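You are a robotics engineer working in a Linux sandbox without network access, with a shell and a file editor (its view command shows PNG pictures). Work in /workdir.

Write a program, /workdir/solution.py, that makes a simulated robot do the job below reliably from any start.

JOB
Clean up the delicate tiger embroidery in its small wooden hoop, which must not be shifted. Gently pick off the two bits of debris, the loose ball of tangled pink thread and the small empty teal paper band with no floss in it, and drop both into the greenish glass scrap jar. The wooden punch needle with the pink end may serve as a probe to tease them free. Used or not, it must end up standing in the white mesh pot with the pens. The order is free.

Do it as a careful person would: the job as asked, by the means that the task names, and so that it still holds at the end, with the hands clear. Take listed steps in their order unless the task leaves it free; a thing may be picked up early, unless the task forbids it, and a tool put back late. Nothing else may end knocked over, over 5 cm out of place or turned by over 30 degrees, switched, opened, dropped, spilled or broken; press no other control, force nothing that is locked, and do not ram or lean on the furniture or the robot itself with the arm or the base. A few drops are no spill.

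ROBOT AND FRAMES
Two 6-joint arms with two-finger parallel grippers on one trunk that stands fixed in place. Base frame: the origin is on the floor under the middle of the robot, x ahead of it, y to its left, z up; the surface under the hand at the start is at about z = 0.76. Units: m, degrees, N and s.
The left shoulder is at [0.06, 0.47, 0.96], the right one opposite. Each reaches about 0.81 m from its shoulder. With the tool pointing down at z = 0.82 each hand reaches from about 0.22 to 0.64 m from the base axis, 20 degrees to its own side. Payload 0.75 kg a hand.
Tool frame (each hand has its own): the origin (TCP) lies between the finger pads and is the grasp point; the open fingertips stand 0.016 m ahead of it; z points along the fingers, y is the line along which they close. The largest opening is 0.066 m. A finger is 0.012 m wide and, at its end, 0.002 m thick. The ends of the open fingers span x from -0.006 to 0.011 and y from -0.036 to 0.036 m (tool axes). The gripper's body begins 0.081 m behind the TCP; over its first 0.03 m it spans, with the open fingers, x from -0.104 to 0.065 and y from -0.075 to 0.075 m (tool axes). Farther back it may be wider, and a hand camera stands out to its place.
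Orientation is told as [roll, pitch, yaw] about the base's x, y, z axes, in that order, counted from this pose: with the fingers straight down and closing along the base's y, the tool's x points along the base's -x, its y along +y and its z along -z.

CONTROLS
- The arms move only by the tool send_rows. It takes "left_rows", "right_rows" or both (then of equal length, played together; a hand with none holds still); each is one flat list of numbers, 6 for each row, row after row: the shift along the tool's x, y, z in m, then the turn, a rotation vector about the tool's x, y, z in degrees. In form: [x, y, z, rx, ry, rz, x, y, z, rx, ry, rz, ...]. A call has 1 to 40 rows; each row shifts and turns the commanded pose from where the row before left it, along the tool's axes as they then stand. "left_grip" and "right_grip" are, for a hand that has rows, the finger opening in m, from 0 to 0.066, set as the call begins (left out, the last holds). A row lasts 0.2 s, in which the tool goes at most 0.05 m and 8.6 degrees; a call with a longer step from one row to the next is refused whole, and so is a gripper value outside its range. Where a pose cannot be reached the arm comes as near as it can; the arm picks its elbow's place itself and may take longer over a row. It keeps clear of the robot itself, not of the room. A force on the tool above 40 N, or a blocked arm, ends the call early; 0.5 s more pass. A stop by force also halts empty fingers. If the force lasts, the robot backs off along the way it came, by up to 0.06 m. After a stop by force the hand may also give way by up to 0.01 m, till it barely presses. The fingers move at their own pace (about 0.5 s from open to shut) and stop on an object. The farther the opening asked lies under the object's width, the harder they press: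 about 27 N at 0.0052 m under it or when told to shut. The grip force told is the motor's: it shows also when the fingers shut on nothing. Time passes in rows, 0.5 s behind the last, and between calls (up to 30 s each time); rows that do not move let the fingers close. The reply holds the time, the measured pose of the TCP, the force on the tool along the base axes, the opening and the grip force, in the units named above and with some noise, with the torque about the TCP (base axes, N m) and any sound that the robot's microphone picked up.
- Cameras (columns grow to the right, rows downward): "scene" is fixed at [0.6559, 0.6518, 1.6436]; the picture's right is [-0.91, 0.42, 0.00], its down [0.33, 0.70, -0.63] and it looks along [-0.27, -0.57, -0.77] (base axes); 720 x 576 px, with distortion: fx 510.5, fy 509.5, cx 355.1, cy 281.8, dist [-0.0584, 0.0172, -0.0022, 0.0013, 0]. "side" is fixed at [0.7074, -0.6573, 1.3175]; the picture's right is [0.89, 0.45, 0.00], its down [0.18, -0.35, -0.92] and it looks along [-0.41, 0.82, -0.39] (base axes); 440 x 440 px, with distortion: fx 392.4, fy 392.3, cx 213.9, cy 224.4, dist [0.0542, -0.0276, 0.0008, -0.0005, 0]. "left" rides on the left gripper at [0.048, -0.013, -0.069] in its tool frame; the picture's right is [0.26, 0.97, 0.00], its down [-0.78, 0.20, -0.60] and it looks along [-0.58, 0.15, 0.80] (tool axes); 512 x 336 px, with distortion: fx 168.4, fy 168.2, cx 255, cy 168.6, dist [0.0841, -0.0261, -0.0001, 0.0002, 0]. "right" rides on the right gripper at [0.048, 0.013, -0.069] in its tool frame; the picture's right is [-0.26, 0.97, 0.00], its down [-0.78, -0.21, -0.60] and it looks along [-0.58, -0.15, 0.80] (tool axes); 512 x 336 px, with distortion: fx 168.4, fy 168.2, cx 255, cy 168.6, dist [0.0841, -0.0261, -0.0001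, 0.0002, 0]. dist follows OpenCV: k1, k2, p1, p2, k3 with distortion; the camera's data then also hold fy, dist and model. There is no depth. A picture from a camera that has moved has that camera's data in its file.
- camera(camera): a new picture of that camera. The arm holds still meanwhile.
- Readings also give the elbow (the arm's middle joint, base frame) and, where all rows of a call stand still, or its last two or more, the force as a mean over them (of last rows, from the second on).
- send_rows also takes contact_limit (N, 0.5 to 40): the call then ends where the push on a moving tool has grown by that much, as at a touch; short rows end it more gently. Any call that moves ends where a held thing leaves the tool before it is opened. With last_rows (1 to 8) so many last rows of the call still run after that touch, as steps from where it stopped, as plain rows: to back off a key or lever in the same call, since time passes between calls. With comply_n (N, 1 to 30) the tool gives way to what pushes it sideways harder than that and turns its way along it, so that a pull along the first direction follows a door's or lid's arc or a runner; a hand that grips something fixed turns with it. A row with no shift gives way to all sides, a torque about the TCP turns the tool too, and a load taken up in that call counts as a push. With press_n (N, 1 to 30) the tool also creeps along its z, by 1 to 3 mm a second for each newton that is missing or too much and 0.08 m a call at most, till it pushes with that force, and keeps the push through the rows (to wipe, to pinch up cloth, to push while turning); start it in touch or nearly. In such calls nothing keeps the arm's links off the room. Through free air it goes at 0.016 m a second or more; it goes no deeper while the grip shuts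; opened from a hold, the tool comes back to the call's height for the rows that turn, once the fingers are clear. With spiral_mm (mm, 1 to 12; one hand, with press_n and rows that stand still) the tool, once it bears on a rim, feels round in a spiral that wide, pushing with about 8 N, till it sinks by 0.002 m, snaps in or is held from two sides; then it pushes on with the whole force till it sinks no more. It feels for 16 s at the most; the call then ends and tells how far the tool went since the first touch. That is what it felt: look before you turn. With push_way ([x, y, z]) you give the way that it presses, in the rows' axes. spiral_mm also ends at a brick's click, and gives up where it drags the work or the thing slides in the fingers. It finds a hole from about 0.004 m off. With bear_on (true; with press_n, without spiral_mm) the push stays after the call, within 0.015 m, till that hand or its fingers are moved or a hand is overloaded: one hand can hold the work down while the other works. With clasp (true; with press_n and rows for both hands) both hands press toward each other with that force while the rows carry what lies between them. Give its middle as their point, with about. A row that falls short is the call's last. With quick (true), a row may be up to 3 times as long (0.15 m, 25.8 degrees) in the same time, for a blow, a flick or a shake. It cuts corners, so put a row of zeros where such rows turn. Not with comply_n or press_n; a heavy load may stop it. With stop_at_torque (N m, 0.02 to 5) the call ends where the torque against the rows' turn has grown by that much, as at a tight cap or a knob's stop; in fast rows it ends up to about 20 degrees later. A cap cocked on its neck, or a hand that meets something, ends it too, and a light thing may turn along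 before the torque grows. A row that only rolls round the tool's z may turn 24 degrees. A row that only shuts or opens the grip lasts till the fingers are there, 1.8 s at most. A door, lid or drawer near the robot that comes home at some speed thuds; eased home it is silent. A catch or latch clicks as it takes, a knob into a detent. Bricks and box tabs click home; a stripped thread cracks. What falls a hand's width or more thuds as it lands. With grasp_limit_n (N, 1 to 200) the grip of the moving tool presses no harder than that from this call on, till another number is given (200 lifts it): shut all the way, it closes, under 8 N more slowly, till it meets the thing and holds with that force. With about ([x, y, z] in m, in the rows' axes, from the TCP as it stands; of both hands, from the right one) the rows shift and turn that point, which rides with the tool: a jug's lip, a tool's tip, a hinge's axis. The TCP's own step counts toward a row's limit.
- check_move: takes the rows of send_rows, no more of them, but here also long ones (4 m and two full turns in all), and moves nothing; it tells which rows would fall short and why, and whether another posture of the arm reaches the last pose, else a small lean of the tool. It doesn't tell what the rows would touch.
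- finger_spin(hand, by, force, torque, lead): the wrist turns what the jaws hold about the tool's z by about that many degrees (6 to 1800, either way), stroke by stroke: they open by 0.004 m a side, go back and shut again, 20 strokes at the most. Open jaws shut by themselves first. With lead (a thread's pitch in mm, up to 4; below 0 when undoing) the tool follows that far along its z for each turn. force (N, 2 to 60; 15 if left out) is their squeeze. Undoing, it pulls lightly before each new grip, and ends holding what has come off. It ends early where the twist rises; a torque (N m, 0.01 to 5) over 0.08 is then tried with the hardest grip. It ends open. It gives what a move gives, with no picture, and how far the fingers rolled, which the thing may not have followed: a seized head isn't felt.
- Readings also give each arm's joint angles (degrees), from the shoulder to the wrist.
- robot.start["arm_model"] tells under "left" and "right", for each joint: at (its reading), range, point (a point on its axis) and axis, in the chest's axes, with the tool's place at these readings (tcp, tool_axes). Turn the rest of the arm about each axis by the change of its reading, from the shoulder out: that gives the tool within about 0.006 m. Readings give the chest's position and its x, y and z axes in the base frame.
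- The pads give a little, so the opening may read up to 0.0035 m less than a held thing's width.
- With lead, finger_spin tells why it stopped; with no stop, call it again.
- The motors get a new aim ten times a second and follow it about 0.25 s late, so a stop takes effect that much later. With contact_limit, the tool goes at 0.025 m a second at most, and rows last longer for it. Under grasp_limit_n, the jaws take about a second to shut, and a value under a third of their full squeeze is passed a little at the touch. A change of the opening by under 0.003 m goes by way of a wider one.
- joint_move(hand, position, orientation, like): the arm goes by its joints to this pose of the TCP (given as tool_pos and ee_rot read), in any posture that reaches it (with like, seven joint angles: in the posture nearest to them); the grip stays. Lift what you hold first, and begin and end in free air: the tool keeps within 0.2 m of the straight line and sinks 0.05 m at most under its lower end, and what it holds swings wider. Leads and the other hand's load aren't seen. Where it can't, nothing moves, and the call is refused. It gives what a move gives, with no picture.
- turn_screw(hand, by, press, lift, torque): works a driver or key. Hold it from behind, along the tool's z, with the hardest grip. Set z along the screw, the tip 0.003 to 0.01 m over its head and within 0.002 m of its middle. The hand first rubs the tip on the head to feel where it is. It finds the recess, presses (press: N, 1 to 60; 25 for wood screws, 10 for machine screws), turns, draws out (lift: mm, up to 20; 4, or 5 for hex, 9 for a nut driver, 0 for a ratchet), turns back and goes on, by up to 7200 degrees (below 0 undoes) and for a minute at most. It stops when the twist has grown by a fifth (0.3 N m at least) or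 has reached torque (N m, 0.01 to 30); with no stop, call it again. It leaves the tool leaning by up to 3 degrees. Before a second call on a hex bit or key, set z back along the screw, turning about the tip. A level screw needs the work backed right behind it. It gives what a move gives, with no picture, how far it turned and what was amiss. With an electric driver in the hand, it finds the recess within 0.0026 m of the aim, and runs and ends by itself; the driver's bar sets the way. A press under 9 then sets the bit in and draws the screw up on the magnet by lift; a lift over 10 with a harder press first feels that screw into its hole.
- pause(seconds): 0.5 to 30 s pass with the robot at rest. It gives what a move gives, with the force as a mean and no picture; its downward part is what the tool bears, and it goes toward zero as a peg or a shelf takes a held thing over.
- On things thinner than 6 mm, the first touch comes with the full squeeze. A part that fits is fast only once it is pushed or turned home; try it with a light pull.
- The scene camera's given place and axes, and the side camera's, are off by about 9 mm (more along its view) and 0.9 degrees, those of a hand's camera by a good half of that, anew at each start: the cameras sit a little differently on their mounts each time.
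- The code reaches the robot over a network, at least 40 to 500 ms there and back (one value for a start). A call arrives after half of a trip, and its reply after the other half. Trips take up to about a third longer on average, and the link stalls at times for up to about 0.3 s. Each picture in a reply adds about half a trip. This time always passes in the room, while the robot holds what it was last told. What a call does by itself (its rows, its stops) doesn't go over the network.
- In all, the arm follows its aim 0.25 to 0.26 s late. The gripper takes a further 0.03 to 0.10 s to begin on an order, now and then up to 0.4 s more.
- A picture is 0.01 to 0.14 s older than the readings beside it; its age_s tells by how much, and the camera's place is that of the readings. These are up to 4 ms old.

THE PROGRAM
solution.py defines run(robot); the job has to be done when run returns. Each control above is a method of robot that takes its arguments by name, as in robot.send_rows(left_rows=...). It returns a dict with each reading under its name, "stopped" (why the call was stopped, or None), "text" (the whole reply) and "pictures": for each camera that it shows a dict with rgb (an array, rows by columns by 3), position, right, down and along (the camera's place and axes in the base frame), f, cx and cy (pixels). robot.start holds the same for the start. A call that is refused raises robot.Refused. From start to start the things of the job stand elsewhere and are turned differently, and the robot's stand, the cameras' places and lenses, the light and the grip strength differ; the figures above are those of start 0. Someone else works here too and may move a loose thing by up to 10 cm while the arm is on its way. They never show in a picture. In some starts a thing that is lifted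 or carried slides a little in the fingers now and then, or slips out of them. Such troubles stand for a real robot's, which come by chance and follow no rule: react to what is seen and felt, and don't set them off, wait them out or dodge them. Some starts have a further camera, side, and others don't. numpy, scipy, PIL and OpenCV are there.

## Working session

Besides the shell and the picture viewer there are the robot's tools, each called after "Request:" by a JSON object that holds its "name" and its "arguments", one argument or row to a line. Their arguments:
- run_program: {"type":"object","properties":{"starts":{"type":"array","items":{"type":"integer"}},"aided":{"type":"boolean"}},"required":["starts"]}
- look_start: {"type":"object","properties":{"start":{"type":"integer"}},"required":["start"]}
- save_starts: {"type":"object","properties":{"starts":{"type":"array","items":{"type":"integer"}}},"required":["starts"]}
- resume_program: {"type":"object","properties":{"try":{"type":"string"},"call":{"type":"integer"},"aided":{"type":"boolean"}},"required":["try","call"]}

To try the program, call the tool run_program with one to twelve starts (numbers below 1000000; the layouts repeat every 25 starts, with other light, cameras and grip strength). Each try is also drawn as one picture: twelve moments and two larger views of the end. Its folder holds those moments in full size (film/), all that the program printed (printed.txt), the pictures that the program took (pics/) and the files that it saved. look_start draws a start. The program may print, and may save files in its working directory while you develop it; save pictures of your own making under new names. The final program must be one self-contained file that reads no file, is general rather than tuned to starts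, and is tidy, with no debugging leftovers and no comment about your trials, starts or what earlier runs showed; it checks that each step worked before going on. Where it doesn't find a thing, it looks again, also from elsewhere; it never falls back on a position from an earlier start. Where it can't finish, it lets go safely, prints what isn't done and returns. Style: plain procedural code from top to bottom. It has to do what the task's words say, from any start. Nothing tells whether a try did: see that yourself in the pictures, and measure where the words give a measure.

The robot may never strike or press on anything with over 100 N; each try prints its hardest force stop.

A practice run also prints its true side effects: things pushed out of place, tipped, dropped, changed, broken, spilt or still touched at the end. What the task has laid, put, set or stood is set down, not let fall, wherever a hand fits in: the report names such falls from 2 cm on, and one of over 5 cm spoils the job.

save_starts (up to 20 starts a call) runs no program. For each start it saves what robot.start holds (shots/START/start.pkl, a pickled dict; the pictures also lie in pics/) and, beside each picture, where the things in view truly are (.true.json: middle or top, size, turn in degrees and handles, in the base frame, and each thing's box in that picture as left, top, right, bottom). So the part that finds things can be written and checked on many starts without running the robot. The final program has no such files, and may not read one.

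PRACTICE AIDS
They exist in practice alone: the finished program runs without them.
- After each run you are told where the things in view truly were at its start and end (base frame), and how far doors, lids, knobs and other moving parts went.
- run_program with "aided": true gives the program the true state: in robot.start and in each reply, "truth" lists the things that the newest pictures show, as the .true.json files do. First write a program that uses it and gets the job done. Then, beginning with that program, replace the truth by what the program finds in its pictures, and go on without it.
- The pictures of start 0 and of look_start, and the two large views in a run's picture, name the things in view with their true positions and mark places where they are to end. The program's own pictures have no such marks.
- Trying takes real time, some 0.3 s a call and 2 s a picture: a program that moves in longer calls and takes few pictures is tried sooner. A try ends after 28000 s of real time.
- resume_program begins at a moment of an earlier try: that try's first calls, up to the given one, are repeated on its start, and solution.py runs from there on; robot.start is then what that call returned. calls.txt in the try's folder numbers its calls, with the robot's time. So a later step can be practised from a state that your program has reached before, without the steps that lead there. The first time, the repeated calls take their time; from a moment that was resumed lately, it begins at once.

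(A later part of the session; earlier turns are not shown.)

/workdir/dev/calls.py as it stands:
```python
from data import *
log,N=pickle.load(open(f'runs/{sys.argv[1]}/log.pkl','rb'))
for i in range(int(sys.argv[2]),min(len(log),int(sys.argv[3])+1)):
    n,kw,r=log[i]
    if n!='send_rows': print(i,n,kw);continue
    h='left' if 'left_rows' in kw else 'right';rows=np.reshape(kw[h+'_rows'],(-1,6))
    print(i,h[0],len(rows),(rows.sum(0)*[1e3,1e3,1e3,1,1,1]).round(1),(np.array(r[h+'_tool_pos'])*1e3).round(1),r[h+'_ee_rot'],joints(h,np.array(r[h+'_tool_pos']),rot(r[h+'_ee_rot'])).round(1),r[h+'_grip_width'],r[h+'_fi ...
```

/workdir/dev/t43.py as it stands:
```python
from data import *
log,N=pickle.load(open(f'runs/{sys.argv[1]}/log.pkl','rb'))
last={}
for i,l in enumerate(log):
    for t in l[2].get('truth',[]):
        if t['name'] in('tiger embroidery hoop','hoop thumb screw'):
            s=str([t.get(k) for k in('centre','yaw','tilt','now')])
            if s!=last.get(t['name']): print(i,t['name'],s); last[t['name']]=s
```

```bash
cd /workdir; cat parts/d_arm.py parts/e_debris.py
```

```text
# ---------------------------------------------------------------- the arms

def joints(hand, place, axes):
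    """Joint angles for tool poses: azimuth, upper arm's rise, elbow's bend, and the wrist's three."""
    wrist = place - HAND_LENGTH * axes[..., 2] - SHOULDER[hand]
    reach = np.clip(np.linalg.norm(wrist, axis=-1), 0.05, WRIST_REACH)
    azimuth = np.arctan2(wrist[..., 1], wrist[..., 0])
    rise = np.arccos((UPPER_ARM ** 2 + reach ** 2 - FOREARM ** 2) / (2 * UPPER_ARM * reach))
    rise = rise + np.arcsin(unit(wrist)[..., 2])
    bend = np.arccos((reach ** 2 - UPPER_ARM ** 2 - FOREARM ** 2) / (2 * UPPER_ARM * FOREARM))
    forearm = Rotation.from_euler("ZY", np.stack([azimuth, bend - rise], -1))
    m = forearm.inv().as_matrix() @ axes @ WRIST_AXES
    return np.degrees(np.stack([azimuth, rise, bend, np.arctan2(m[..., 1, 0], -m[..., 2, 0]),
                                np.arccos(np.clip(m[..., 0, 0], -1, 1)), np.arctan2(m[..., 0, 1], m[..., 0, 2])], -1))


def tool_at(hand, angles):
    """The tool's place and axes at these joint angles."""
    upper, forearm = (Rotation.from_euler("ZY", [angles[0], bend - angles[1]], degrees=True).as_matrix()
                      for bend in (0, angles[2]))
    axes = forearm @ Rotation.from_euler("XYX", angles[3:], degrees=True).as_matrix() @ WRIST_AXES.T
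    return SHOULDER[hand] + UPPER_ARM * upper[:, 0] + FOREARM * forearm[:, 0] + HAND_LENGTH * axes[:, 2], axes


def joint_room(hand, place, axes):
    """How many degrees the tightest joint has left at these poses; below zero they are out of reach."""
    angles = joints(hand, place, axes)
    return np.minimum(angles - JOINT_LOW, JOINT_HIGH - angles).min(-1)


def pose(rig, hand):
    reading = rig["reading"]
    return (np.array(reading[hand + "_tool_pos"]),
            Rotation.from_euler("xyz", reading[hand + "_ee_rot"], degrees=True).as_matrix() @ DOWN)


def opening(rig, hand):
    return rig["reading"][hand + "_grip_width"]


def holds(rig, hand):
    return rig["shut"][hand] and opening(rig, hand) > 0.003


def send(rig, hand, rows, **options):
    """Play rows on one hand. Returns False if that was stopped, which leaves no lead in the command.

    Fingers that have lost what they held are opened at once, as they may have caught cloth or thread instead.
    """
    rig["reading"] = rig["robot"].send_rows(**{hand + "_rows": np.ravel(rows).tolist()}, **options)
    stopped = rig["reading"]["stopped"]
    if stopped:
        rig["lead"][hand], rig["reading"] = np.zeros(6), rig["robot"].pause(seconds=1.0)
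    if rig["shut"][hand] and not holds(rig, hand):
        grip(rig, hand, LET_GO)
        return False
    return not stopped


def grip(rig, hand, width, force=None):
    """Open the fingers, or close them with this force. All joints are eased, so the tool neither presses nor sinks."""
    rig["shut"][hand] = force is not None
    shift_lead(rig, hand, LEAD_RESTING)
    send(rig, hand, np.zeros((2, 6)), grasp_limit_n=force or FULL_FORCE, **{hand + "_grip": float(min(width, OPEN))})


def rows_through(hand, aims):
    """Rows that take the commanded pose through these joint angles, and two that let the arm come to rest."""
    (place, axes), rows = tool_at(hand, aims[0]), []
    for next_place, next_axes in (tool_at(hand, aim) for aim in aims[1:]):
        shift, twist = next_place - place, Rotation.from_matrix(axes.T @ next_axes).as_rotvec()
        parts = 1 + int(max(np.linalg.norm(shift) / 0.045, np.linalg.norm(twist) / 0.14))
        rows += [np.r_[shift @ axes @ turn(twist * part / parts), np.degrees(twist)] / parts for part in range(parts)]
        place, axes = next_place, next_axes
    return rows + [np.zeros(6)] * 2


def drive(rig, hand, place, axes, pace=0.03):
    """Move in a straight line from the measured pose, leading each joint through its friction's dead band.

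    The pace is the length of a row. Returns False if the move was stopped.
    """
    here, turned = pose(rig, hand)
    first, last, lead = joints(hand, here, turned), joints(hand, place, axes), rig["lead"][hand]
    last = np.where(((last - first) * lead < 0) & (abs(last - first) < JOINT_SLACK), first, last)
    shift, before, aims = tool_at(hand, last)[0] - here, first, [first + lead]
    count = 2 + int(max(np.linalg.norm(shift) / pace, abs(last - first).max() / (150 * pace)))
    for share in np.linspace(0, 1, count + 1)[1:]:
        angles = joints(hand, here + share * shift, tool_at(hand, first + share * (last - first))[1])
        rate = (angles - before) * count
        before, lead = angles, np.where(abs(rate) < JOINT_SLACK, lead, np.where(rate > 0, LEAD_RISING, LEAD_FALLING))
        aims.append(angles + lead)
    rig["lead"][hand], rows = lead, rows_through(hand, aims)
    return all(send(rig, hand, rows[start:start + 40]) for start in range(0, len(rows), 40))


def shift_lead(rig, hand, lead):
    """Change by how much the joints' commands run ahead of them. Returns False if that was stopped."""
    angles, before, rig["lead"][hand] = joints(hand, *pose(rig, hand)), rig["lead"][hand], lead
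    return np.allclose(before, lead) or send(rig, hand, rows_through(hand, [angles + before, angles + lead])[:-1])


def raised(hand, place, axes, height):
    """The pose that the tool comes to from this one when the shoulder alone raises it by this height."""
    angle = np.degrees(height / flat_distance(place, SHOULDER[hand]))
    return tool_at(hand, joints(hand, place, axes) + angle * SHOULDER_JOINT)


def sink(rig, hand, level):
    """Lower the tool by the shoulder alone, in small steps, till it is at this level or touches something.

    The other joints rest in the middle of their dead bands meanwhile. Returns whether the level was reached.
    """
    shift_lead(rig, hand, np.where(SHOULDER_JOINT, rig["lead"][hand], LEAD_RESTING))
    per_degree = np.radians(flat_distance(pose(rig, hand)[0], SHOULDER[hand]))
    slack = (rig["lead"][hand] - LEAD_FALLING) @ SHOULDER_JOINT * per_degree
    while pose(rig, hand)[0][2] > level + 0.001:
        if slack < (-0.002 if rig["reading"][hand + "_ft_force"][2] > TOUCH_FORCE else -STALL):
            note("touch", slack, rig["reading"][hand + "_ft_force"][2], pose(rig, hand)[0][2] - level)
            return False
        step = np.clip(0.5 * (pose(rig, hand)[0][2] - level), 0.0008, 0.003) + np.clip(0.4 * slack, 0, 0.004)
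        before = joints(hand, *pose(rig, hand))
        if not shift_lead(rig, hand, rig["lead"][hand] - SHOULDER_JOINT * step / per_degree):
            return False
        gone = (before - joints(hand, *pose(rig, hand))) @ SHOULDER_JOINT * per_degree
        slack = 0.0 if gone > 0.0016 else slack - step + gone
        rig["lead"][hand] = np.where(SHOULDER_JOINT, LEAD_FALLING + slack / per_degree, rig["lead"][hand])
    return True


def settle(rig, hand, level, under=1.0):
    """Come to rest at a level, or on what is touched before. Returns how far above the level the tool stays.

    If the arm slips too far `under` the level, it rises and tries again.
    """
    for tries_left in range(10, -1, -1):
        free = sink(rig, hand, level)
        shift_lead(rig, hand, LEAD_RESTING)
        rig["reading"] = rig["robot"].pause(seconds=0.8)
        height = pose(rig, hand)[0][2] - level
        note("eased", free, height)
        if height < -under and tries_left:
            rise(rig, hand, 0.004 - height)
        elif height < 0.0011 or not free:
            break
    return height


def rise(rig, hand, height):
    """Raise the tool by the shoulder alone, as it then does not dip first."""
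    drive(rig, hand, *raised(hand, *pose(rig, hand), height), 0.004)


def close_in(rig, hand, thing, plan, aim, find):
    """Bring the hand over a thing, picture by picture, till sinking will meet it.

    plan(thing) chooses a grasp or None, aim(thing, grasp) gives the tool's pose for it, and
    find(view, thing, span) the thing in a newer view. Returns the thing and the grasp's level, or None twice.
    """
    for tried, stand_off in enumerate([FAR_OFF] + [STAND_OFF] * 6):
        grasp = plan(thing) if tried < 2 else grasp
        if grasp is None:
            break
        if not travel(rig, hand, *raised(hand, *aim(thing, grasp), stand_off), pace=0.004 + stand_off / 4):
            break
        for tolerance in (0.003, 0.0042):
            thing = find(look(rig, hand), thing, 0.025 + stand_off)
            if thing is None:
                return None, None
            place = aim(thing, grasp)[0]
            height = pose(rig, hand)[0][2] - place[2]
            landing = raised(hand, *pose(rig, hand), -height)[0]
            note("off", stand_off, height, landing - place, rig["reading"][hand + "_ee_rot"], joints(hand, *pose(rig, hand)))
            if not tried or flat_distance(landing, place) > tolerance + 0.0003 * tried:
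                break
            if height < 0.014:
                return thing, place[2]
            sink(rig, hand, place[2] + 0.009)
    return None, None


def travel(rig, hand, place, axes, height=TRAVEL_Z, pace=0.03):
    """Go up, across above everything on the table, and down to a pose. Returns False if stopped."""
    here, turned = pose(rig, hand)
    across = flat_distance(here, place) > 0.04 or Rotation.from_matrix(turned.T @ axes).magnitude() > 0.7
    if across and here[2] < height - 0.015 and not drive(rig, hand, np.r_[here[:2], height], turned):
        return False
    if across and place[2] < height and not drive(rig, hand, np.r_[place[:2], height], axes):
        return False
    return drive(rig, hand, place, axes, pace)


def park(rig, hand):
    place = SHOULDER[hand] + [0.26, 0.0, 0.09]
    if np.linalg.norm(pose(rig, hand)[0] - place) > 0.04:
        travel(rig, hand, place, DOWN)


def take(rig, hand, force):
    """Close the fingers, and note from where they take what they hold."""
    grip(rig, hand, 0.0, force)
    rig["taken from"][hand] = pose(rig, hand)


def put_back(rig, hand):
    """Set down whatever the hand still holds where it came from."""
    if holds(rig, hand):
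        place, axes = rig["taken from"][hand]
        if travel(rig, hand, *raised(hand, place, axes, 0.012), 1.02):
            sink(rig, hand, place[2] + 0.001)
        grip(rig, hand, opening(rig, hand) + LET_GO)
        rise(rig, hand, 0.03)


def gripper_points(width):
    """Points all over the fingers and the gripper's body, in tool axes."""
    back, across, outward, side = grid(np.linspace(0, 0.097, 20), np.linspace(0, 1, 4), [0, 0.5, 1], [-1, 1]).T
    taper = np.minimum(back, 0.066)
    fingers = np.column_stack([(TIP_FRONT + 0.24 * taper) * across + (-0.004 - 0.46 * taper) * (1 - across),
                               side * (width / 2 + outward * (0.002 + 0.32 * taper)), TIP_Z - back])
    rail = grid([-0.035, 0, 0.035], np.linspace(-0.075, 0.075, 9), [-0.081, -0.11])
    housing = grid([-0.104, -0.08, -0.055, 0.065], np.linspace(-0.04, 0.04, 5), [-0.081, -0.11, -0.14])
    camera = grid([0.03, 0.065], np.linspace(-0.03, 0.03, 4), [-0.062])
    wrist = grid([-0.045, 0, 0.045], [-0.045, 0, 0.045], np.linspace(-0.26, -0.14, 5))
    return np.concatenate([fingers, rail, housing, camera, wrist])


def clearance(points, cylinders):
    """How far each set of points stays from upright cylinders, given as (foot, radius, height)."""
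    least = np.ones(points.shape[:-2])
    for foot, radius, height in cylinders:
        gap = np.maximum(flat_distance(points, foot) - radius, points[..., 2] - foot[2] - height)
        least = np.minimum(least, gap.min(-1))
    return least


def placed(points, places, axes):
    return places[..., None, :] + points @ np.swapaxes(axes, -1, -2)


def reaching_down(forward, pitch, roll=0.0):
    """Tool axes whose fingers close across `forward`, pitched toward it and then rolled about it (radians)."""
    across = np.cross(UP, forward)
    level = np.stack([-forward, across, np.broadcast_to(-UP, across.shape)], -1)
    return turn(np.asarray(roll)[..., None] * forward) @ turn(-np.asarray(pitch)[..., None] * across) @ level


# ---------------------------------------------------------------- looking

def hand_view(rig, hand, picture):
    """A hand camera's view from its true mount, which is measured at the first chance."""
    view = make_view(picture)
    told_place, told_axes = rig["told mount"][hand]
    axes = view["axes"] @ told_axes.T
    place = view["place"] - axes @ told_place
    if rig["mount"][hand] is None and opening(rig, hand) > 0.04:
        rig["mount"][hand] = find_mount(dict(view, place=told_place, axes=told_axes), opening(rig, hand))
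    true_place, true_axes = rig["mount"][hand] or rig["told mount"][hand]
    return dict(view, place=place + axes @ true_place, axes=axes @ true_axes, slack=0.07)


def look(rig, camera):
    """A new view from a camera. A washed-out picture is taken again."""
    for _ in range(3):
        picture = rig["robot"].camera(camera=camera)["pictures"][camera]
        if np.mean(picture["rgb"][..., 1] >= 254) < 0.1:
            break
    return hand_view(rig, camera, picture) if camera in HANDS else make_view(picture)


def set_up(robot):
    """What the program keeps track of: readings, the state of each hand, and where things are known to be."""
    rig = {"robot": robot, "reading": robot.start, "known": {}, "look-alikes": {},
           "fixed": [camera for camera in robot.start["pictures"] if camera not in HANDS],
           "lead": {}, "shut": {}, "taken from": {}, "told mount": {}, "mount": {}}
    for hand in HANDS:
        view, (place, axes) = make_view(robot.start["pictures"][hand]), pose(rig, hand)
        rig["told mount"][hand] = (view["place"] - place) @ axes, axes.T @ view["axes"]
        rig["lead"][hand], rig["shut"][hand], rig["mount"][hand] = np.zeros(6), False, None
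        hand_view(rig, hand, robot.start["pictures"][hand])
    return rig


def nearest_hand(place):
    return min(HANDS, key=lambda hand: flat_distance(place, SHOULDER[hand]))


def other(hand):
    return HANDS[1 - HANDS.index(hand)]


def above(hand, place):
    """Axes for a tool at this place: as steep as the arm reaches with ease."""
    axes = reaching_down(unit((place - SHOULDER[hand]) * [1, 1, 0]), np.radians(np.arange(0, 60, 3.0)))
    return axes[np.minimum(joint_room(hand, place, axes), 12).argmax()]


def hover(rig, hand, target, height):
    """A view from the hand as it points at a place from this far above; None if the move was stopped."""
    axes = above(hand, target + height * UP)
    return look(rig, hand) if travel(rig, hand, target + height * axes[:, 2] / axes[2, 2], axes) else None


def views_all_over(rig):
    """Views of the whole table: from the fixed cameras, then from both hands at several places."""
    for hand in HANDS:
        park(rig, hand)
    for camera in rig["fixed"]:
        yield look(rig, camera)
    for x, y in ((0.32, 0.15), (0.32, -0.15), (0.55, 0.35), (0.48, 0.05), (0.35, 0.45), (0.4, -0.4)):
        target = np.array([x, y, TABLE_Z])
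        view = hover(rig, nearest_hand(target), target, 0.26)
        park(rig, nearest_hand(target))
        if view:
            yield view


def remember(rig, name, found):
    """Keep the place of a round thing if it was found, and pass it on."""
    if found:
        rig["known"][name] = np.r_[found["foot"][:2], TABLE_Z]
    return found


def locate(rig, name, earlier_views=()):
    """Search for a round thing, away from the others, till it is seen well. Returns the best sighting or None."""
    best, others = None, [place for known, place in rig["known"].items() if known != name]
    for view in chain(earlier_views, views_all_over(rig)):
        found = find_round(view, name)
        note("locate", name, found)
        if found and all(flat_distance(found["foot"], place) > 0.07 for place in others):
            best = found if best is None or found["rating"] > best["rating"] else best
            if best["rating"] > SURE_RATING:
                break
    return remember(rig, name, best)


def sight(rig, hand, name, height):
    """A view from above a round thing, and the thing in it. If it has left its place, it is searched for."""
    for again in (False, True):
        if (again or name not in rig["known"]) and not locate(rig, name):
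            break
        view = hover(rig, hand, rig["known"][name], height)
        if view is None:
            break
        found = remember(rig, name, find_round(view, name, rig["known"][name], 0.15))
        if found:
            return view, found
    return None, None


def obstacles(rig, names):
    return [(rig["known"][name], *BULK[name]) for name in names if name in rig["known"]]


# ---------------------------------------------------------------- the debris

def pinch_place(axes, width, middle, floor):
    """The tool's place with `middle` between the pads and the lowest fingertip level with the point `floor`."""
    tips = grid([TIP_BACK, TIP_FRONT], [-width / 2 - 0.002, width / 2 + 0.002], [TIP_Z])
    place = middle - PAD_X * axes[..., 0]
    excess = placed(tips, place, axes)[..., 2].min(-1) - floor[2]
    return place - (excess / axes[..., 2, 2])[..., None] * axes[..., 2]


def grasp_merit(rig, hand, places, axes, width, avoid):
    """Rates grasps by the room that the joints and the gripper have; minus infinity rules one out."""
    room = np.minimum(joint_room(hand, places, axes), joint_room(hand, places - 0.05 * axes[..., 2], axes))
    gap, fit = np.zeros(len(places)), room > 0
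    gap[fit] = clearance(placed(gripper_points(width), places[fit], axes[fit]), obstacles(rig, avoid))
    return np.where(gap > 0.003, np.minimum(room, 5) + 1000 * np.minimum(gap, 0.015), -np.inf)


def debris_in_hoop(view, hoop, name):
    cloth = hoop["foot"] + HOOP_CLOTH * hoop["up"]
    bits = find_debris(view, name, cloth, HOOP_INNER + 0.015, hoop["up"])
    return next((dict(bit, hoop=hoop) for bit in bits if flat_distance(bit["foot"], cloth) < HOOP_INNER + 0.004), None)


def debris_again(rig, view, bit, span):
    """The same bit of debris in a newer view, or None."""
    hoop = "hoop" in rig["known"] and remember(rig, "hoop", find_round(view, "hoop", rig["known"]["hoop"], span))
    if "hoop" in bit:
        seen = hoop and debris_in_hoop(view, hoop, bit["name"])
    else:
        seen = min(find_debris(view, bit["name"], bit["foot"], span + 0.015), default=None,
                   key=lambda blob: flat_distance(blob["foot"], bit["foot"]))
    return seen if seen and flat_distance(seen["foot"], bit["foot"]) < span / 2 else None


def debris_grasp(rig, hand, bit):
    """Tool axes for the debris, or None: steep, but with the elbow bent enough to hold still.

    The fingers close along a side of the band. On the tangle they close along the hoop's rim,
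    so as to miss the working threads, which run out to the rim.
    """
    height, width, sides = DEBRIS[bit["name"]][1], PINCH_OPENING, bit["name"] == "paper band"
    yaws = np.arange(0, 360, 90 if sides else 8)
    yaw, pitch, roll = np.radians(grid(yaws, np.arange(-30, 46, 3), np.arange(-12, 13, 3))).T
    forward = heading(np.arctan2(bit["way"][1], bit["way"][0]) + yaw)
    axes, foot = reaching_down(forward, pitch, roll), np.r_[bit["foot"][:2], TABLE_Z + HOOP_CLOTH * ("hoop" in bit)]
    places, read = pinch_place(axes, width, foot + height * UP, foot), swing(UP, bit["up"]) @ axes
    merit = grasp_merit(rig, hand, places, read, width, ("jar", "pot") if "hoop" in bit else BULK)
    merit += 3 * forward @ unit(foot - SHOULDER[hand]) - 30 * pitch ** 2 - 50 * abs(roll)
    merit += 0.9 * np.minimum(joints(hand, places, read)[:, 2], 40)
    if "hoop" in bit and not sides:
        merit -= 70 * (np.cross(UP, forward) @ unit(bit["foot"] - bit["hoop"]["foot"] - HOOP_CLOTH * bit["up"])) ** 2
    return axes[merit.argmax()] if np.isfinite(merit.max()) else None


def lift_off(rig, hand, hoop):
    """Lift debris off the embroidery little by little. If the hoop starts to come along, put the debris back."""
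    for _ in range(7):
        rise(rig, hand, 0.012)
        seen = find_round(look(rig, hand), "hoop", hoop["foot"], 0.04)
        note("lift", pose(rig, hand)[0][2] - rig["taken from"][hand][0][2], seen and (seen["foot"] - hoop["foot"], np.degrees(np.linalg.norm(seen["up"] - hoop["up"])), seen["rating"]), opening(rig, hand))
        if seen and np.linalg.norm(seen["up"] - hoop["up"]) > SNAG_TILT:
            put_back(rig, hand)
        if not holds(rig, hand):
            break


def pick_debris(rig, hand, bit, lower):
    """Pinch the debris softly and lift it. Returns whether it is held.

    The fingertips close a little above the cloth, less `lower`. Off the hoop they first feel for the table.
    """
    _, height, _, force = DEBRIS[bit["name"]]

    def aim(bit, level_axes):
        here, tilt = pose(rig, hand)[0], swing(UP, bit["up"])
        foot = here + (bit["foot"] - here) @ tilt
        return pinch_place(level_axes, PINCH_OPENING, foot + height * UP, foot + PINCH_GAP * UP), tilt @ level_axes

    grip(rig, hand, PINCH_OPENING)
    bit, level = close_in(rig, hand, bit, lambda bit: debris_grasp(rig, hand, bit), aim,
                          lambda view, bit, span: debris_again(rig, view, bit, span))
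    if bit and "hoop" not in bit:
        settle(rig, hand, level - 0.03)
        level = pose(rig, hand)[0][2] + PINCH_GAP
        rise(rig, hand, 2 * PINCH_GAP)
    if bit and -0.0015 < settle(rig, hand, level - lower, 0.0011) < 0.002 + 2 * lower:
        note("down", bit["name"], PINCH_GAP + pose(rig, hand)[0][2] - level, joints(hand, *pose(rig, hand)))
        take(rig, hand, force)
        note("shut", bit["name"], PINCH_GAP + pose(rig, hand)[0][2] - level, opening(rig, hand), rig["reading"][hand + "_finger_force"])
    if holds(rig, hand) and "hoop" in bit:
        lift_off(rig, hand, bit["hoop"])
    rise(rig, hand, 0.02)
    return holds(rig, hand)


def drop_in_jar(rig, hand):
    """Bring what the hand holds into the jar's mouth and let go. Returns False if it did not get there."""
    jar = sight(rig, hand, "jar", 0.20)[1]
    for stand_off in (0.04, 0.002):
        if not (jar and holds(rig, hand)):
            return False
        mouth = jar["foot"] + JAR_TOP * jar["up"]
        axes = above(hand, mouth + 0.05 * UP)
        if not travel(rig, hand, mouth + stand_off * UP - axes @ [PAD_X, 0, TIP_Z], axes, mouth[2] + 0.06):
            return False
        jar = find_round(look(rig, hand), "jar", mouth, 0.04)
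    place, axes = pose(rig, hand)
    note("jar", jar and place + axes @ [PAD_X, 0, TIP_Z] - jar["foot"] - JAR_TOP * jar["up"], jar and jar["rating"])
    if jar is None or flat_distance(place + axes @ [PAD_X, 0, TIP_Z], jar["foot"] + JAR_TOP * jar["up"]) > 0.01:
        return False
    grip(rig, hand, opening(rig, hand) + LET_GO)
    return drive(rig, hand, place + 0.05 * UP, axes)


def in_jar(rig, hand, name):
    """Whether the debris's colour shows on the jar's floor. A second look is taken from right above it."""
    grip(rig, hand, OPEN)
    view, jar = sight(rig, hand, "jar", 0.18)
    for again in (False, True):
        if again and jar:
            place, axes = pose(rig, hand)
            aside = np.cross(jar["up"], np.cross(jar["foot"] - view["place"], jar["up"]))
            view = look(rig, hand) if drive(rig, hand, place + 0.8 * aside, axes) else None
            jar = view and find_round(view, "jar", jar["foot"], 0.04)
        if jar:
            redrawn, cells = top_view(view, view[DEBRIS[name][0]], jar["foot"] + 0.012 * UP, JAR_RADIUS, 0.001)
            area = (redrawn[flat_distance(cells, jar["foot"]) < JAR_RADIUS] > 0.5).sum()
            note("in jar", name, area, jar["rating"], view["place"] - jar["foot"])
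            if area > IN_JAR:
                return True
    return False


def look_alikes(views):
    """For each bit of debris, the places outside the hoop at which these views show its colour."""
    places = {name: np.empty((0, 3)) for name in DEBRIS}
    for view in views:
        hoop = find_round(view, "hoop")
        for name, (colour, height, _, _) in DEBRIS.items():
            redrawn, cells = top_view(view, view[colour], WORK_MIDDLE + height * UP, WORK_SPAN, 0.002)
            outside = hoop is None or flat_distance(cells, hoop["foot"]) > HOOP_INNER + 0.004
            places[name] = np.r_[places[name], cells[(redrawn > 0.5) & outside]]
    return places


def is_stray(rig, hand, view, bit):
    """Whether a blob on the table is debris: new, lying by itself, not the needle's end, and in reach."""
    old = flat_distance(rig["look-alikes"][bit["name"]], bit["foot"]) < 0.004 + view["slack"] / 3
    around = sample(view["bare"], project(view, ring(np.r_[bit["foot"], 0, 0], 0.023, 0.003)[0]))
    return (old.sum() < 10 and around.mean() > 0.85 and find_lying_needle(view, bit["foot"], 0.02) is None
            and debris_grasp(rig, hand, bit) is not None)


def debris_on_table(rig, hand, name, hoop_view):
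    """Search around the hoop and then everywhere for debris that has fallen or been moved; see it from close by."""
    for view in filter(None, chain([hoop_view], views_all_over(rig))):
        for bit in find_debris(view, name, WORK_MIDDLE, WORK_SPAN):
            note("candidate", bit, is_stray(rig, hand, view, bit))
            close = is_stray(rig, hand, view, bit) and hover(rig, hand, bit["foot"], 0.13)
            bit = close and debris_again(rig, close, bit, 0.07)
            if bit:
                return bit
    return None


def clear_debris(rig, name):
    """Move one bit of debris from the hoop to the jar. Returns whether it was seen to lie in there."""
    hand = nearest_hand(rig["known"].get("hoop", WORK_MIDDLE))
    for attempt in range(ATTEMPTS):
        if not holds(rig, hand):
            view, hoop = sight(rig, hand, "hoop", 0.16)
            bit = hoop and debris_in_hoop(view, hoop, name)
            if hoop and not bit and in_jar(rig, hand, name):
                return True
            bit = bit or debris_on_table(rig, hand, name, view)
            if not bit and attempt > 0:
                break
            if not (bit and pick_debris(rig, hand, bit, min(0.001 * attempt, 0.003))):
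                continue
        if drop_in_jar(rig, hand) and in_jar(rig, hand, name):
            return True
    put_back(rig, hand)
    return False
```

```bash
cd /workdir; cat parts/f_needle.py parts/g_run.py
```

```text
# ---------------------------------------------------------------- the needle

def watching_pose(rig, hand, azimuth, elevation, distance):
    """The tool pose from which a hand's camera looks at the pot's mouth, just past its fingertips."""
    camera = rig["told mount"][hand][0]
    toward = -np.cos(elevation) * heading(azimuth) - np.sin(elevation) * UP
    axes = Rotation.align_vectors([toward, np.cross(heading(azimuth), UP)],
                                  [unit([0.018, 0, TIP_Z] - camera), [0, 1, 0]], weights=[100, 1])[0].as_matrix()
    return rig["known"]["pot"] + 0.11 * UP - distance * toward - axes @ camera, axes


def watching_poses(rig, hand):
    """The two poses on the hand's side of the pot that tell depth best, clear of the other hand at any height."""
    azimuths = np.sign(SHOULDER[hand][1]) * np.radians(np.arange(50, 131, 5))
    gripper, choices = gripper_points(OPEN), []
    taken = placed(gripper, *pose(rig, other(hand)))[:, :2]
    for azimuth, elevation, distance in grid(azimuths, np.radians([38, 50]), [0.27, 0.31, 0.35, 0.39]):
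        there = watching_pose(rig, hand, azimuth, elevation, distance)
        if joint_room(hand, *there) > 3 and cdist(placed(gripper, *there)[:, :2], taken).min() > 0.045:
            choices.append((there, azimuth, distance))
    best = max(combinations(choices, 2), default=choices,
               key=lambda pair: abs(pair[0][1] - pair[1][1]) / (pair[0][2] * pair[1][2]))
    return [choice[0] for choice in best]


def watch_pot(rig, hand):
    """Views from this hand's watching poses, in the pot's own frame."""
    views = []
    if opening(rig, hand) < OPEN - 0.005:
        grip(rig, hand, OPEN)
    here = pose(rig, hand)[0]
    for place, axes in sorted(watching_poses(rig, hand), key=lambda there: np.linalg.norm(there[0] - here)):
        if not drive(rig, hand, place, axes):
            continue
        view = look(rig, hand)
        pot = find_round(view, "pot", rig["known"]["pot"], 0.15)
        if pot:
            rig["known"]["pot"] = np.r_[(pot["foot"] + POT_TOP * pot["up"])[:2], TABLE_Z]
            views.append(seen_from_pot(view, pot))
    return views


def fixed_pot_views(rig):
    views = [look(rig, camera) for camera in rig["fixed"]]
    pots = [find_round(view, "pot", rig["known"]["pot"], 0.08) for view in views]
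    return [seen_from_pot(view, pot) for view, pot in zip(views, pots) if pot]


def needle_pinch(needle, axes):
    """The tool's place for a grasp on the pink end with the fingertips down on the table."""
    middle = needle["end"] + NEEDLE_HELD_AT * needle["way"]
    return pinch_place(axes, NEEDLE_OPENING, middle, middle - NEEDLE_RADIUS.max() * UP)


def needle_grasp(rig, hand, needle):
    """Axes (or None) and merit of the best grasp. The fingers' slim side faces the tip, as it will the pot's rim."""
    pitch, roll = np.radians(grid(np.arange(-16, 27, 2), np.arange(-22, 23, 2))).T
    axes = reaching_down(-unit(needle["way"] * [1, 1, 0]), pitch, roll)
    merit = grasp_merit(rig, hand, needle_pinch(needle, axes), axes, NEEDLE_OPENING, BULK)
    merit -= 45 * pitch + 150 * roll ** 2
    return axes[merit.argmax()] if np.isfinite(merit.max()) else None, merit.max()


def in_hand(needle, place, axes):
    """The needle's pose in the tool frame, once the fingers have centred it."""
    return {"end": (needle["end"] - place) @ axes * [1, 0, 1], "way": unit(needle["way"] @ axes * [1, 0, 1])}


def pick_needle(rig, hand, needle):
    """Take the lying needle and lift it. Returns its pose in the tool frame, or None."""
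    grip(rig, hand, NEEDLE_OPENING)
    view = hover(rig, hand, needle["end"] + 0.03 * needle["way"], 0.15)
    needle = view and find_lying_needle(view, needle["end"], 0.15, 0.5)
    if needle is None:
        return None
    needle, level = close_in(rig, hand, needle, lambda needle: needle_grasp(rig, hand, needle)[0],
                             lambda needle, axes: (needle_pinch(needle, axes), axes),
                             lambda view, needle, span: find_lying_needle(view, needle["end"], span, 0.3))
    if needle and settle(rig, hand, level - 0.0015) < 0.009:
        take(rig, hand, FULL_FORCE)
    place, axes = pose(rig, hand)
    note("shut", needle and place - needle_pinch(needle, axes), opening(rig, hand))
    rise(rig, hand, 0.04)
    return in_hand(needle, place, axes) if holds(rig, hand) else None


def pen_gap(points, pens):
    return np.min([np.ones(points.shape[:-1])] + [segment_distance(points, *pen) - PEN_RADIUS for pen in pens], axis=0)


def plan_standing(rig, hand, held, pens):
    """Where the needle is best stood: its tip in the pot's frame and the tool's axes, or None.

    The hand comes from the robot's side. The needle leans away from it, toward a free stretch of the rim.
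    """
    azimuth, lean = np.radians(grid(np.sign(-SHOULDER[hand][1]) * np.arange(-20, 61, 5), np.arange(6, 22, 3))).T
    slope = np.arctan2(held["way"][2], held["way"][0])
    axes = reaching_down(heading(azimuth), np.pi / 2 - lean - slope)
    offsets = axes @ (held["end"] + NEEDLE_LENGTH * held["way"])
    room = joint_room(hand, rig["known"]["pot"] - offsets, axes)
    spots = grid(*[np.arange(-0.03, 0.031, 0.003)] * 2, [POT_FLOOR + NEEDLE_GAP])
    along = np.linspace(0, NEEDLE_LENGTH, 17)
    swept = np.maximum.accumulate(np.interp(NEEDLE_LENGTH - along, NEEDLE_AT, NEEDLE_RADIUS))
    around = [(foot - rig["known"]["pot"], radius, height) for foot, radius, height in obstacles(rig, ["jar"])]
    best, gripper = None, gripper_points(NEEDLE_RELEASE)
    for index in np.flatnonzero(room > 5):
        path = spots[:, None] - along[:, None] * (axes[index] @ held["way"])
        wall_gap = np.where(path[..., 2] < POT_TOP + 0.005, POT_INNER - np.linalg.norm(path[..., :2], axis=-1), 1)
        gap = (np.minimum(wall_gap, pen_gap(path, pens)) - swept).min(1)
        tips, gap, forward = spots[gap > -0.002], gap[gap > -0.002], heading(azimuth[index])
        if not len(tips):
            continue
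        body = placed(gripper, tips - offsets[index], axes[index])
        free = np.min([clearance(body, around + [(np.zeros(3), POT_RADIUS, POT_TOP)]),
                       body[..., 2].min(1) - 0.012, pen_gap(body, pens).min(1)], axis=0)
        fall = np.sqrt(np.maximum((POT_INNER - 0.008) ** 2 - (tips @ np.cross(UP, forward)) ** 2, 0)) - tips @ forward
        leaning = unit(fall[:, None] * forward + POT_TOP * UP)
        fallen = (tips - NEEDLE_GAP * UP)[:, None] + along[:, None] * leaning[:, None]
        merit = (np.minimum(gap, free) + 0.2 * (np.minimum(free, 0.015) + gap) + 1e-4 * min(room[index], 20)
                 + np.minimum((pen_gap(fallen, pens) - swept).min(1), 0) - 0.05 * fall)
        if best is None or merit.max() > best[0]:
            best = merit.max(), tips[merit.argmax()], axes[index]
            note("_plan", gap[merit.argmax()], free[merit.argmax()], np.degrees([azimuth[index], lean[index]]), room[index])
    note("plan", best and best[:2])
    return best[1:] if best and best[0] > -0.015 else None


def choose_hand(rig, needle, pens):
    """The hand with the best grasp on the needle, of those that can then stand it in the pot, or None."""
    grasps = {hand: needle_grasp(rig, hand, needle) for hand in HANDS}
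    for hand in sorted(HANDS, key=lambda hand: -grasps[hand][1]):
        axes = grasps[hand][0]
        if axes is not None and plan_standing(rig, hand, in_hand(needle, needle_pinch(needle, axes), axes), pens):
            return hand
    return None


def insert_needle(rig, hand, held, tip, axes):
    """Lower the needle into the pot in stages, measured by the other hand. Returns whether its tip is down.

    The last stretch, on which the mesh hides the needle, goes by the arm's readings.
    """
    pot, way, span = rig["known"]["pot"], axes @ held["way"], 0.045

    def goal(short):
        fixed = swing(axes @ held["way"], way) @ axes
        return pot + tip - (short + NEEDLE_LENGTH) * way - fixed @ held["end"], fixed

    stages = [0.135, 0.105, 0.05]
    if not travel(rig, hand, *goal(stages[0]), goal(stages[0])[0][2] + 0.015):
        return False
    for _ in range(8):
        views = watch_pot(rig, other(hand)) + fixed_pot_views(rig)
        place, axes = pose(rig, hand)
        needle = find_held_needle(views, place + axes @ held["end"] - pot, axes @ held["way"], span)
        if needle is None or not holds(rig, hand) or flat_distance(pot, rig["known"]["pot"]) > 0.04:
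            return False
        note("drift", needle["end"] - (place + axes @ held["end"] - pot), needle["way"] - axes @ held["way"])
        held, span = {"end": (pot + needle["end"] - place) @ axes, "way": needle["way"] @ axes}, 0.016
        ends = needle["end"] + np.outer([0, NEEDLE_LENGTH], needle["way"]) - tip
        short, astray = -ends[1] @ way, np.linalg.norm(np.cross(ends, way), axis=1).max()
        note("stage", stages, short, astray, ends[1], joints(hand, place, axes))
        if stages[0] > 0.11 or astray < 0.005:
            stages = stages[1:]
        if not stages:
            break
        if not drive(rig, hand, *goal(stages[0]), 0.008):
            return False
    else:
        return False
    place, axes = goal(0.0)
    if not all(drive(rig, hand, *there, 0.006) for there in (goal(0.025), raised(hand, place, axes, 0.01))):
        return False
    sink(rig, hand, place[2])
    note("in", pose(rig, hand)[0] - place, Rotation.from_matrix(pose(rig, hand)[1] @ axes.T).as_rotvec(degrees=True))
    return holds(rig, hand) and np.linalg.norm(pose(rig, hand)[0] - place) < 0.012


def withdraw(rig, hand):
    """Take the hand straight up until a held needle clears the pens."""
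    place, axes = pose(rig, hand)
    drive(rig, hand, np.r_[place[:2], max(place[2], TABLE_Z + 0.27)], axes, 0.015)


def needle_stands(rig, hand):
    """Whether this hand and the fixed cameras see the needle standing in the pot."""
    park(rig, other(hand))
    stands = find_standing_needle(watch_pot(rig, hand) + fixed_pot_views(rig))
    park(rig, hand)
    return stands


def survey_pens(rig, hand):
    """The pens' places in the pot as this hand sees them, or None if the pot is not found."""
    park(rig, other(hand))
    view, pot = sight(rig, hand, "pot", 0.22)
    pens = pot and find_pens([seen_from_pot(view, pot)] + watch_pot(rig, hand))
    note("pens", pens)
    park(rig, hand)
    return pens


def stand_needle(rig):
    """Stand the needle in the pot. Returns whether it was seen to stand there."""
    hand, held = HANDS[0], None
    for _ in range(ATTEMPTS):
        watcher = other(hand) if holds(rig, hand) else nearest_hand(rig["known"].get("pot", WORK_MIDDLE))
        pens = survey_pens(rig, watcher)
        if pens is None:
            break
        if not holds(rig, hand):
            needle = next(filter(None, map(find_lying_needle, views_all_over(rig))), None)
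            hand = needle and choose_hand(rig, needle, pens)
            note("hand", hand, needle)
            if hand is None:
                return needle is None and needle_stands(rig, watcher)
            held = pick_needle(rig, hand, needle)
            note("in hand", held)
        plan = held and plan_standing(rig, hand, held, pens)
        if not plan:
            put_back(rig, hand)
        elif insert_needle(rig, hand, held, *plan):
            grip(rig, hand, NEEDLE_RELEASE)
            place, axes = pose(rig, hand)
            drive(rig, hand, place - 0.05 * axes[:, 2] + 0.015 * UP, axes, 0.006)
            withdraw(rig, hand)
            if needle_stands(rig, other(hand)):
                return True
        withdraw(rig, hand)
    return False


# ---------------------------------------------------------------- the job

def run(robot):
    rig = set_up(robot)
    to_do = {name: f"the {name} is not in the scrap jar" for name in DEBRIS}
    to_do["needle"] = "the punch needle does not stand in the pen pot"
    try:
        first_views = [make_view(robot.start["pictures"][camera]) for camera in rig["fixed"]]
        for hand in HANDS:
            park(rig, hand)
        first_views += [look(rig, camera) for camera in rig["fixed"]]
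        rig["look-alikes"] = look_alikes(first_views)
        for name in ROUND:
            locate(rig, name, first_views)
        for name in DEBRIS:
            if clear_debris(rig, name):
                del to_do[name]
        if stand_needle(rig):
            del to_do["needle"]
    except (robot.Refused, ValueError) as reason:
        print("The job was broken off:", reason)
    for hand in HANDS:
        with suppress(robot.Refused):
            put_back(rig, hand)
            park(rig, hand)
    print("Not done: " + "; ".join(to_do.values()) + "." if to_do else "Done.")
```

```bash
cd /workdir; ls runs | tail -12; python3 dev/calls.py 050_start75542 95 125 2>&1 | cut -c1-260; python3 dev/t43.py 050_start75542 2>&1 | tail -40
```

```text
048_start718
048_start821
050_start100
050_start1924
050_start20027
050_start306
050_start31130
050_start42233
050_start53336
050_start64439
050_start75542
050_start86645
95 camera {'camera': 'left'}
96 l 7 [ -6.7  -1.  -10.3   0.6  -0.9  -0.3] [656.2 280.1 815.5] [3.9, -22.9, 14.4] [-23.   23.3  39.1  19.6  59.5 -46. ] 0.0259 5.6 [15.9, -7.2, -5.6] 
97 camera {'camera': 'left'}
98 l 7 [ -6.7  -1.  -10.3   0.6  -0.9  -0.3] [658.8 279.4 827.6] [3.3, -23.8, 14.5] [-23.   24.4  39.1  19.7  59.5 -45.9] 0.0259 6.3 [21.6, -8.6, -5.4] 
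99 camera {'camera': 'left'}
100 l 7 [ -6.7  -0.9 -10.2   0.6  -0.9  -0.3] [660.3 278.1 837.2] [2.6, -24.4, 14.9] [-23.   25.3  39.   19.6  59.6 -46. ] 0.0259 5.9 [6.9, -2.0, -7.1] 
101 camera {'camera': 'left'}
102 l 7 [ -6.6  -1.  -10.2   0.6  -0.8  -0.3] [662.2 277.4 852.7] [1.7, -25.6, 15.2] [-23.   27.   39.6  19.7  59.3 -46. ] 0.0259 6.2 [20.6, -7.8, -4.3] 
103 camera {'camera': 'left'}
104 l 7 [ -6.6  -1.  -10.1   0.6  -0.8  -0.3] [662.9 276.  859.7] [1.4, -25.8, 15.0] [-23.   27.4  39.2  19.4  59.7 -45.5] 0.0259 5.6 [5.8, -2.3, -7.8] 
105 camera {'camera': 'left'}
106 l 7 [ -6.5  -0.9 -10.1   0.6  -0.8  -0.3] [665.1 275.2 873.7] [0.4, -27.0, 15.4] [-23.   28.8  39.5  19.5  59.3 -45.6] 0.0259 5.6 [8.2, -4.2, -6.5] 
107 camera {'camera': 'left'}
108 l 9 [-10.9  -1.6 -16.8   1.   -1.4  -0.5] [667.4 274.9 893.2] [-0.8, -28.5, 16.0] [-23.   30.7  39.7  19.7  59.2 -45.7] 0.0259 6.1 [13.7, -5.7, -5.8] 
109 l 6 [-30.2   0.6 -60.8   0.1  -0.   -0. ] [664.8 276.5 960.5] [-0.6, -28.5, 16.1] [-23.   33.2  31.6  18.2  69.4 -42.1] 0.0259 6.0 [-0.2, 0.4, -8.5] 
110 l 13 [ 234.2 -147.5  -72.7   13.5   26.3   57.9] [412.6 184.5 966.1] [2.1, -3.3, -37.1] [-40.   60.9  72.7   2.3  75.   -3.5] 0.0148 0.1 [-11.2, 8.3, -0.9] stopped in row 12 (left hand): the held thing left the tool; the commanded pose is now the measured 
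111 pause {'seconds': 1.0}
112 l 2 [-1.   0.1 -4.1  0.  -0.6 -0. ] [415.8 184.5 967.2] [2.2, -3.6, -36.8] [-39.8  60.6  72.2   2.5  75.   -3.6] 0.0002 0.1 [-6.8, 5.3, -2.6] 
113 l 2 [0. 0. 0. 0. 0. 0.] [415.9 184.4 967.3] [2.2, -3.6, -36.8] [-39.8  60.6  72.1   2.5  75.   -3.6] 0.0139 0.0 [-2.9, 2.3, -0.2] 
114 l 11 [-80.1 205.3  39.3  -3.7 -22.8 -21.4] [585.5 327.2 958.6] [-0.3, -26.8, -14.8] [-15.2  57.3  72.8  -0.2  47.7  -0.2] 0.0139 0.0 [-15.4, 4.0, -0.8] 
115 l 5 [22.4  0.9 37.4 -0.1  0.6 -0.1] [586.6 328.1 919.6] [-0.5, -26.9, -14.4] [-15.   54.8  76.7  -0.3  41.2  -0.3] 0.0139 0.1 [2.3, -1.6, 6.2] 
116 camera {'camera': 'left'}
117 l 2 [-6.3 -0.8 -8.7 -0.  -1.   0.4] [586.7 327.8 918.8] [-0.6, -27.1, -14.4] [-15.   54.8  76.9  -0.5  40.8  -0.1] 0.0139 0.0 [-1.5, -0.2, -1.6] 
118 l 2 [0. 0. 0. 0. 0. 0.] [586.7 328.  918.8] [-0.5, -27.1, -14.9] [-14.9  54.8  76.9  -0.8  40.8   0.6] 0.0659 0.0 [1.7, -1.2, 0.2] 
119 l 5 [-24.8  -0.4 -45.6   0.   -1.    0. ] [586.2 327.9 954.1] [-0.5, -26.5, -15.0] [-14.9  56.8  72.8  -0.7  47.5   0.6] 0.0659 0.0 [0.3, -0.2, -9.3] 
120 l 12 [ 101.3 -229.7  -21.5    6.    28.4   26.3] [388.1 171.  963.4] [1.0, -0.3, -42.0] [-42.8  60.7  72.9   1.   77.5  -1. ] 0.0659 0.1 [-12.1, 11.2, -4.6] 
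121 l 4 [ 3.9 -1.2 27.2  1.3  0.6  0.6] [385.5 170.3 940.6] [-0.2, -0.3, -42.9] [-42.5  59.9  76.2  -0.2  73.4   0.4] 0.0659 0.1 [0.2, -2.1, 5.7] 
122 camera {'camera': 'left'}
123 l 6 [-44.4  -4.5  -1.4   0.   -0.2   0.6] [413.7 139.1 937.6] [-0.2, 0.0, -43.2] [-43.   51.4  63.3  -0.2  78.2   0.2] 0.0659 0.1 [-12.8, 13.5, -4.0] 
124 camera {'camera': 'left'}
125 l 4 [ -0.   -0.2 -37.7  -0.   -1.8   0. ] [413.9 138.3 955.5] [-0.3, 0.6, -43.2] [-43.   51.5  59.9  -0.3  82.2   0.2] 0.0659 0.2 [1.6, -1.6, -9.1] 
0 tiger embroidery hoop [[0.664, 0.302, 0.767], -90.0, 0, None]
5 hoop thumb screw [[0.721, 0.326, 0.769], None, None, -0.0]
30 tiger embroidery hoop [[0.666, 0.304, 0.767], -90.0, 0, None]
30 hoop thumb screw [[0.723, 0.328, 0.769], None, None, 0.0]
109 hoop thumb screw [[0.723, 0.328, 0.769], None, None, -0.0]
```

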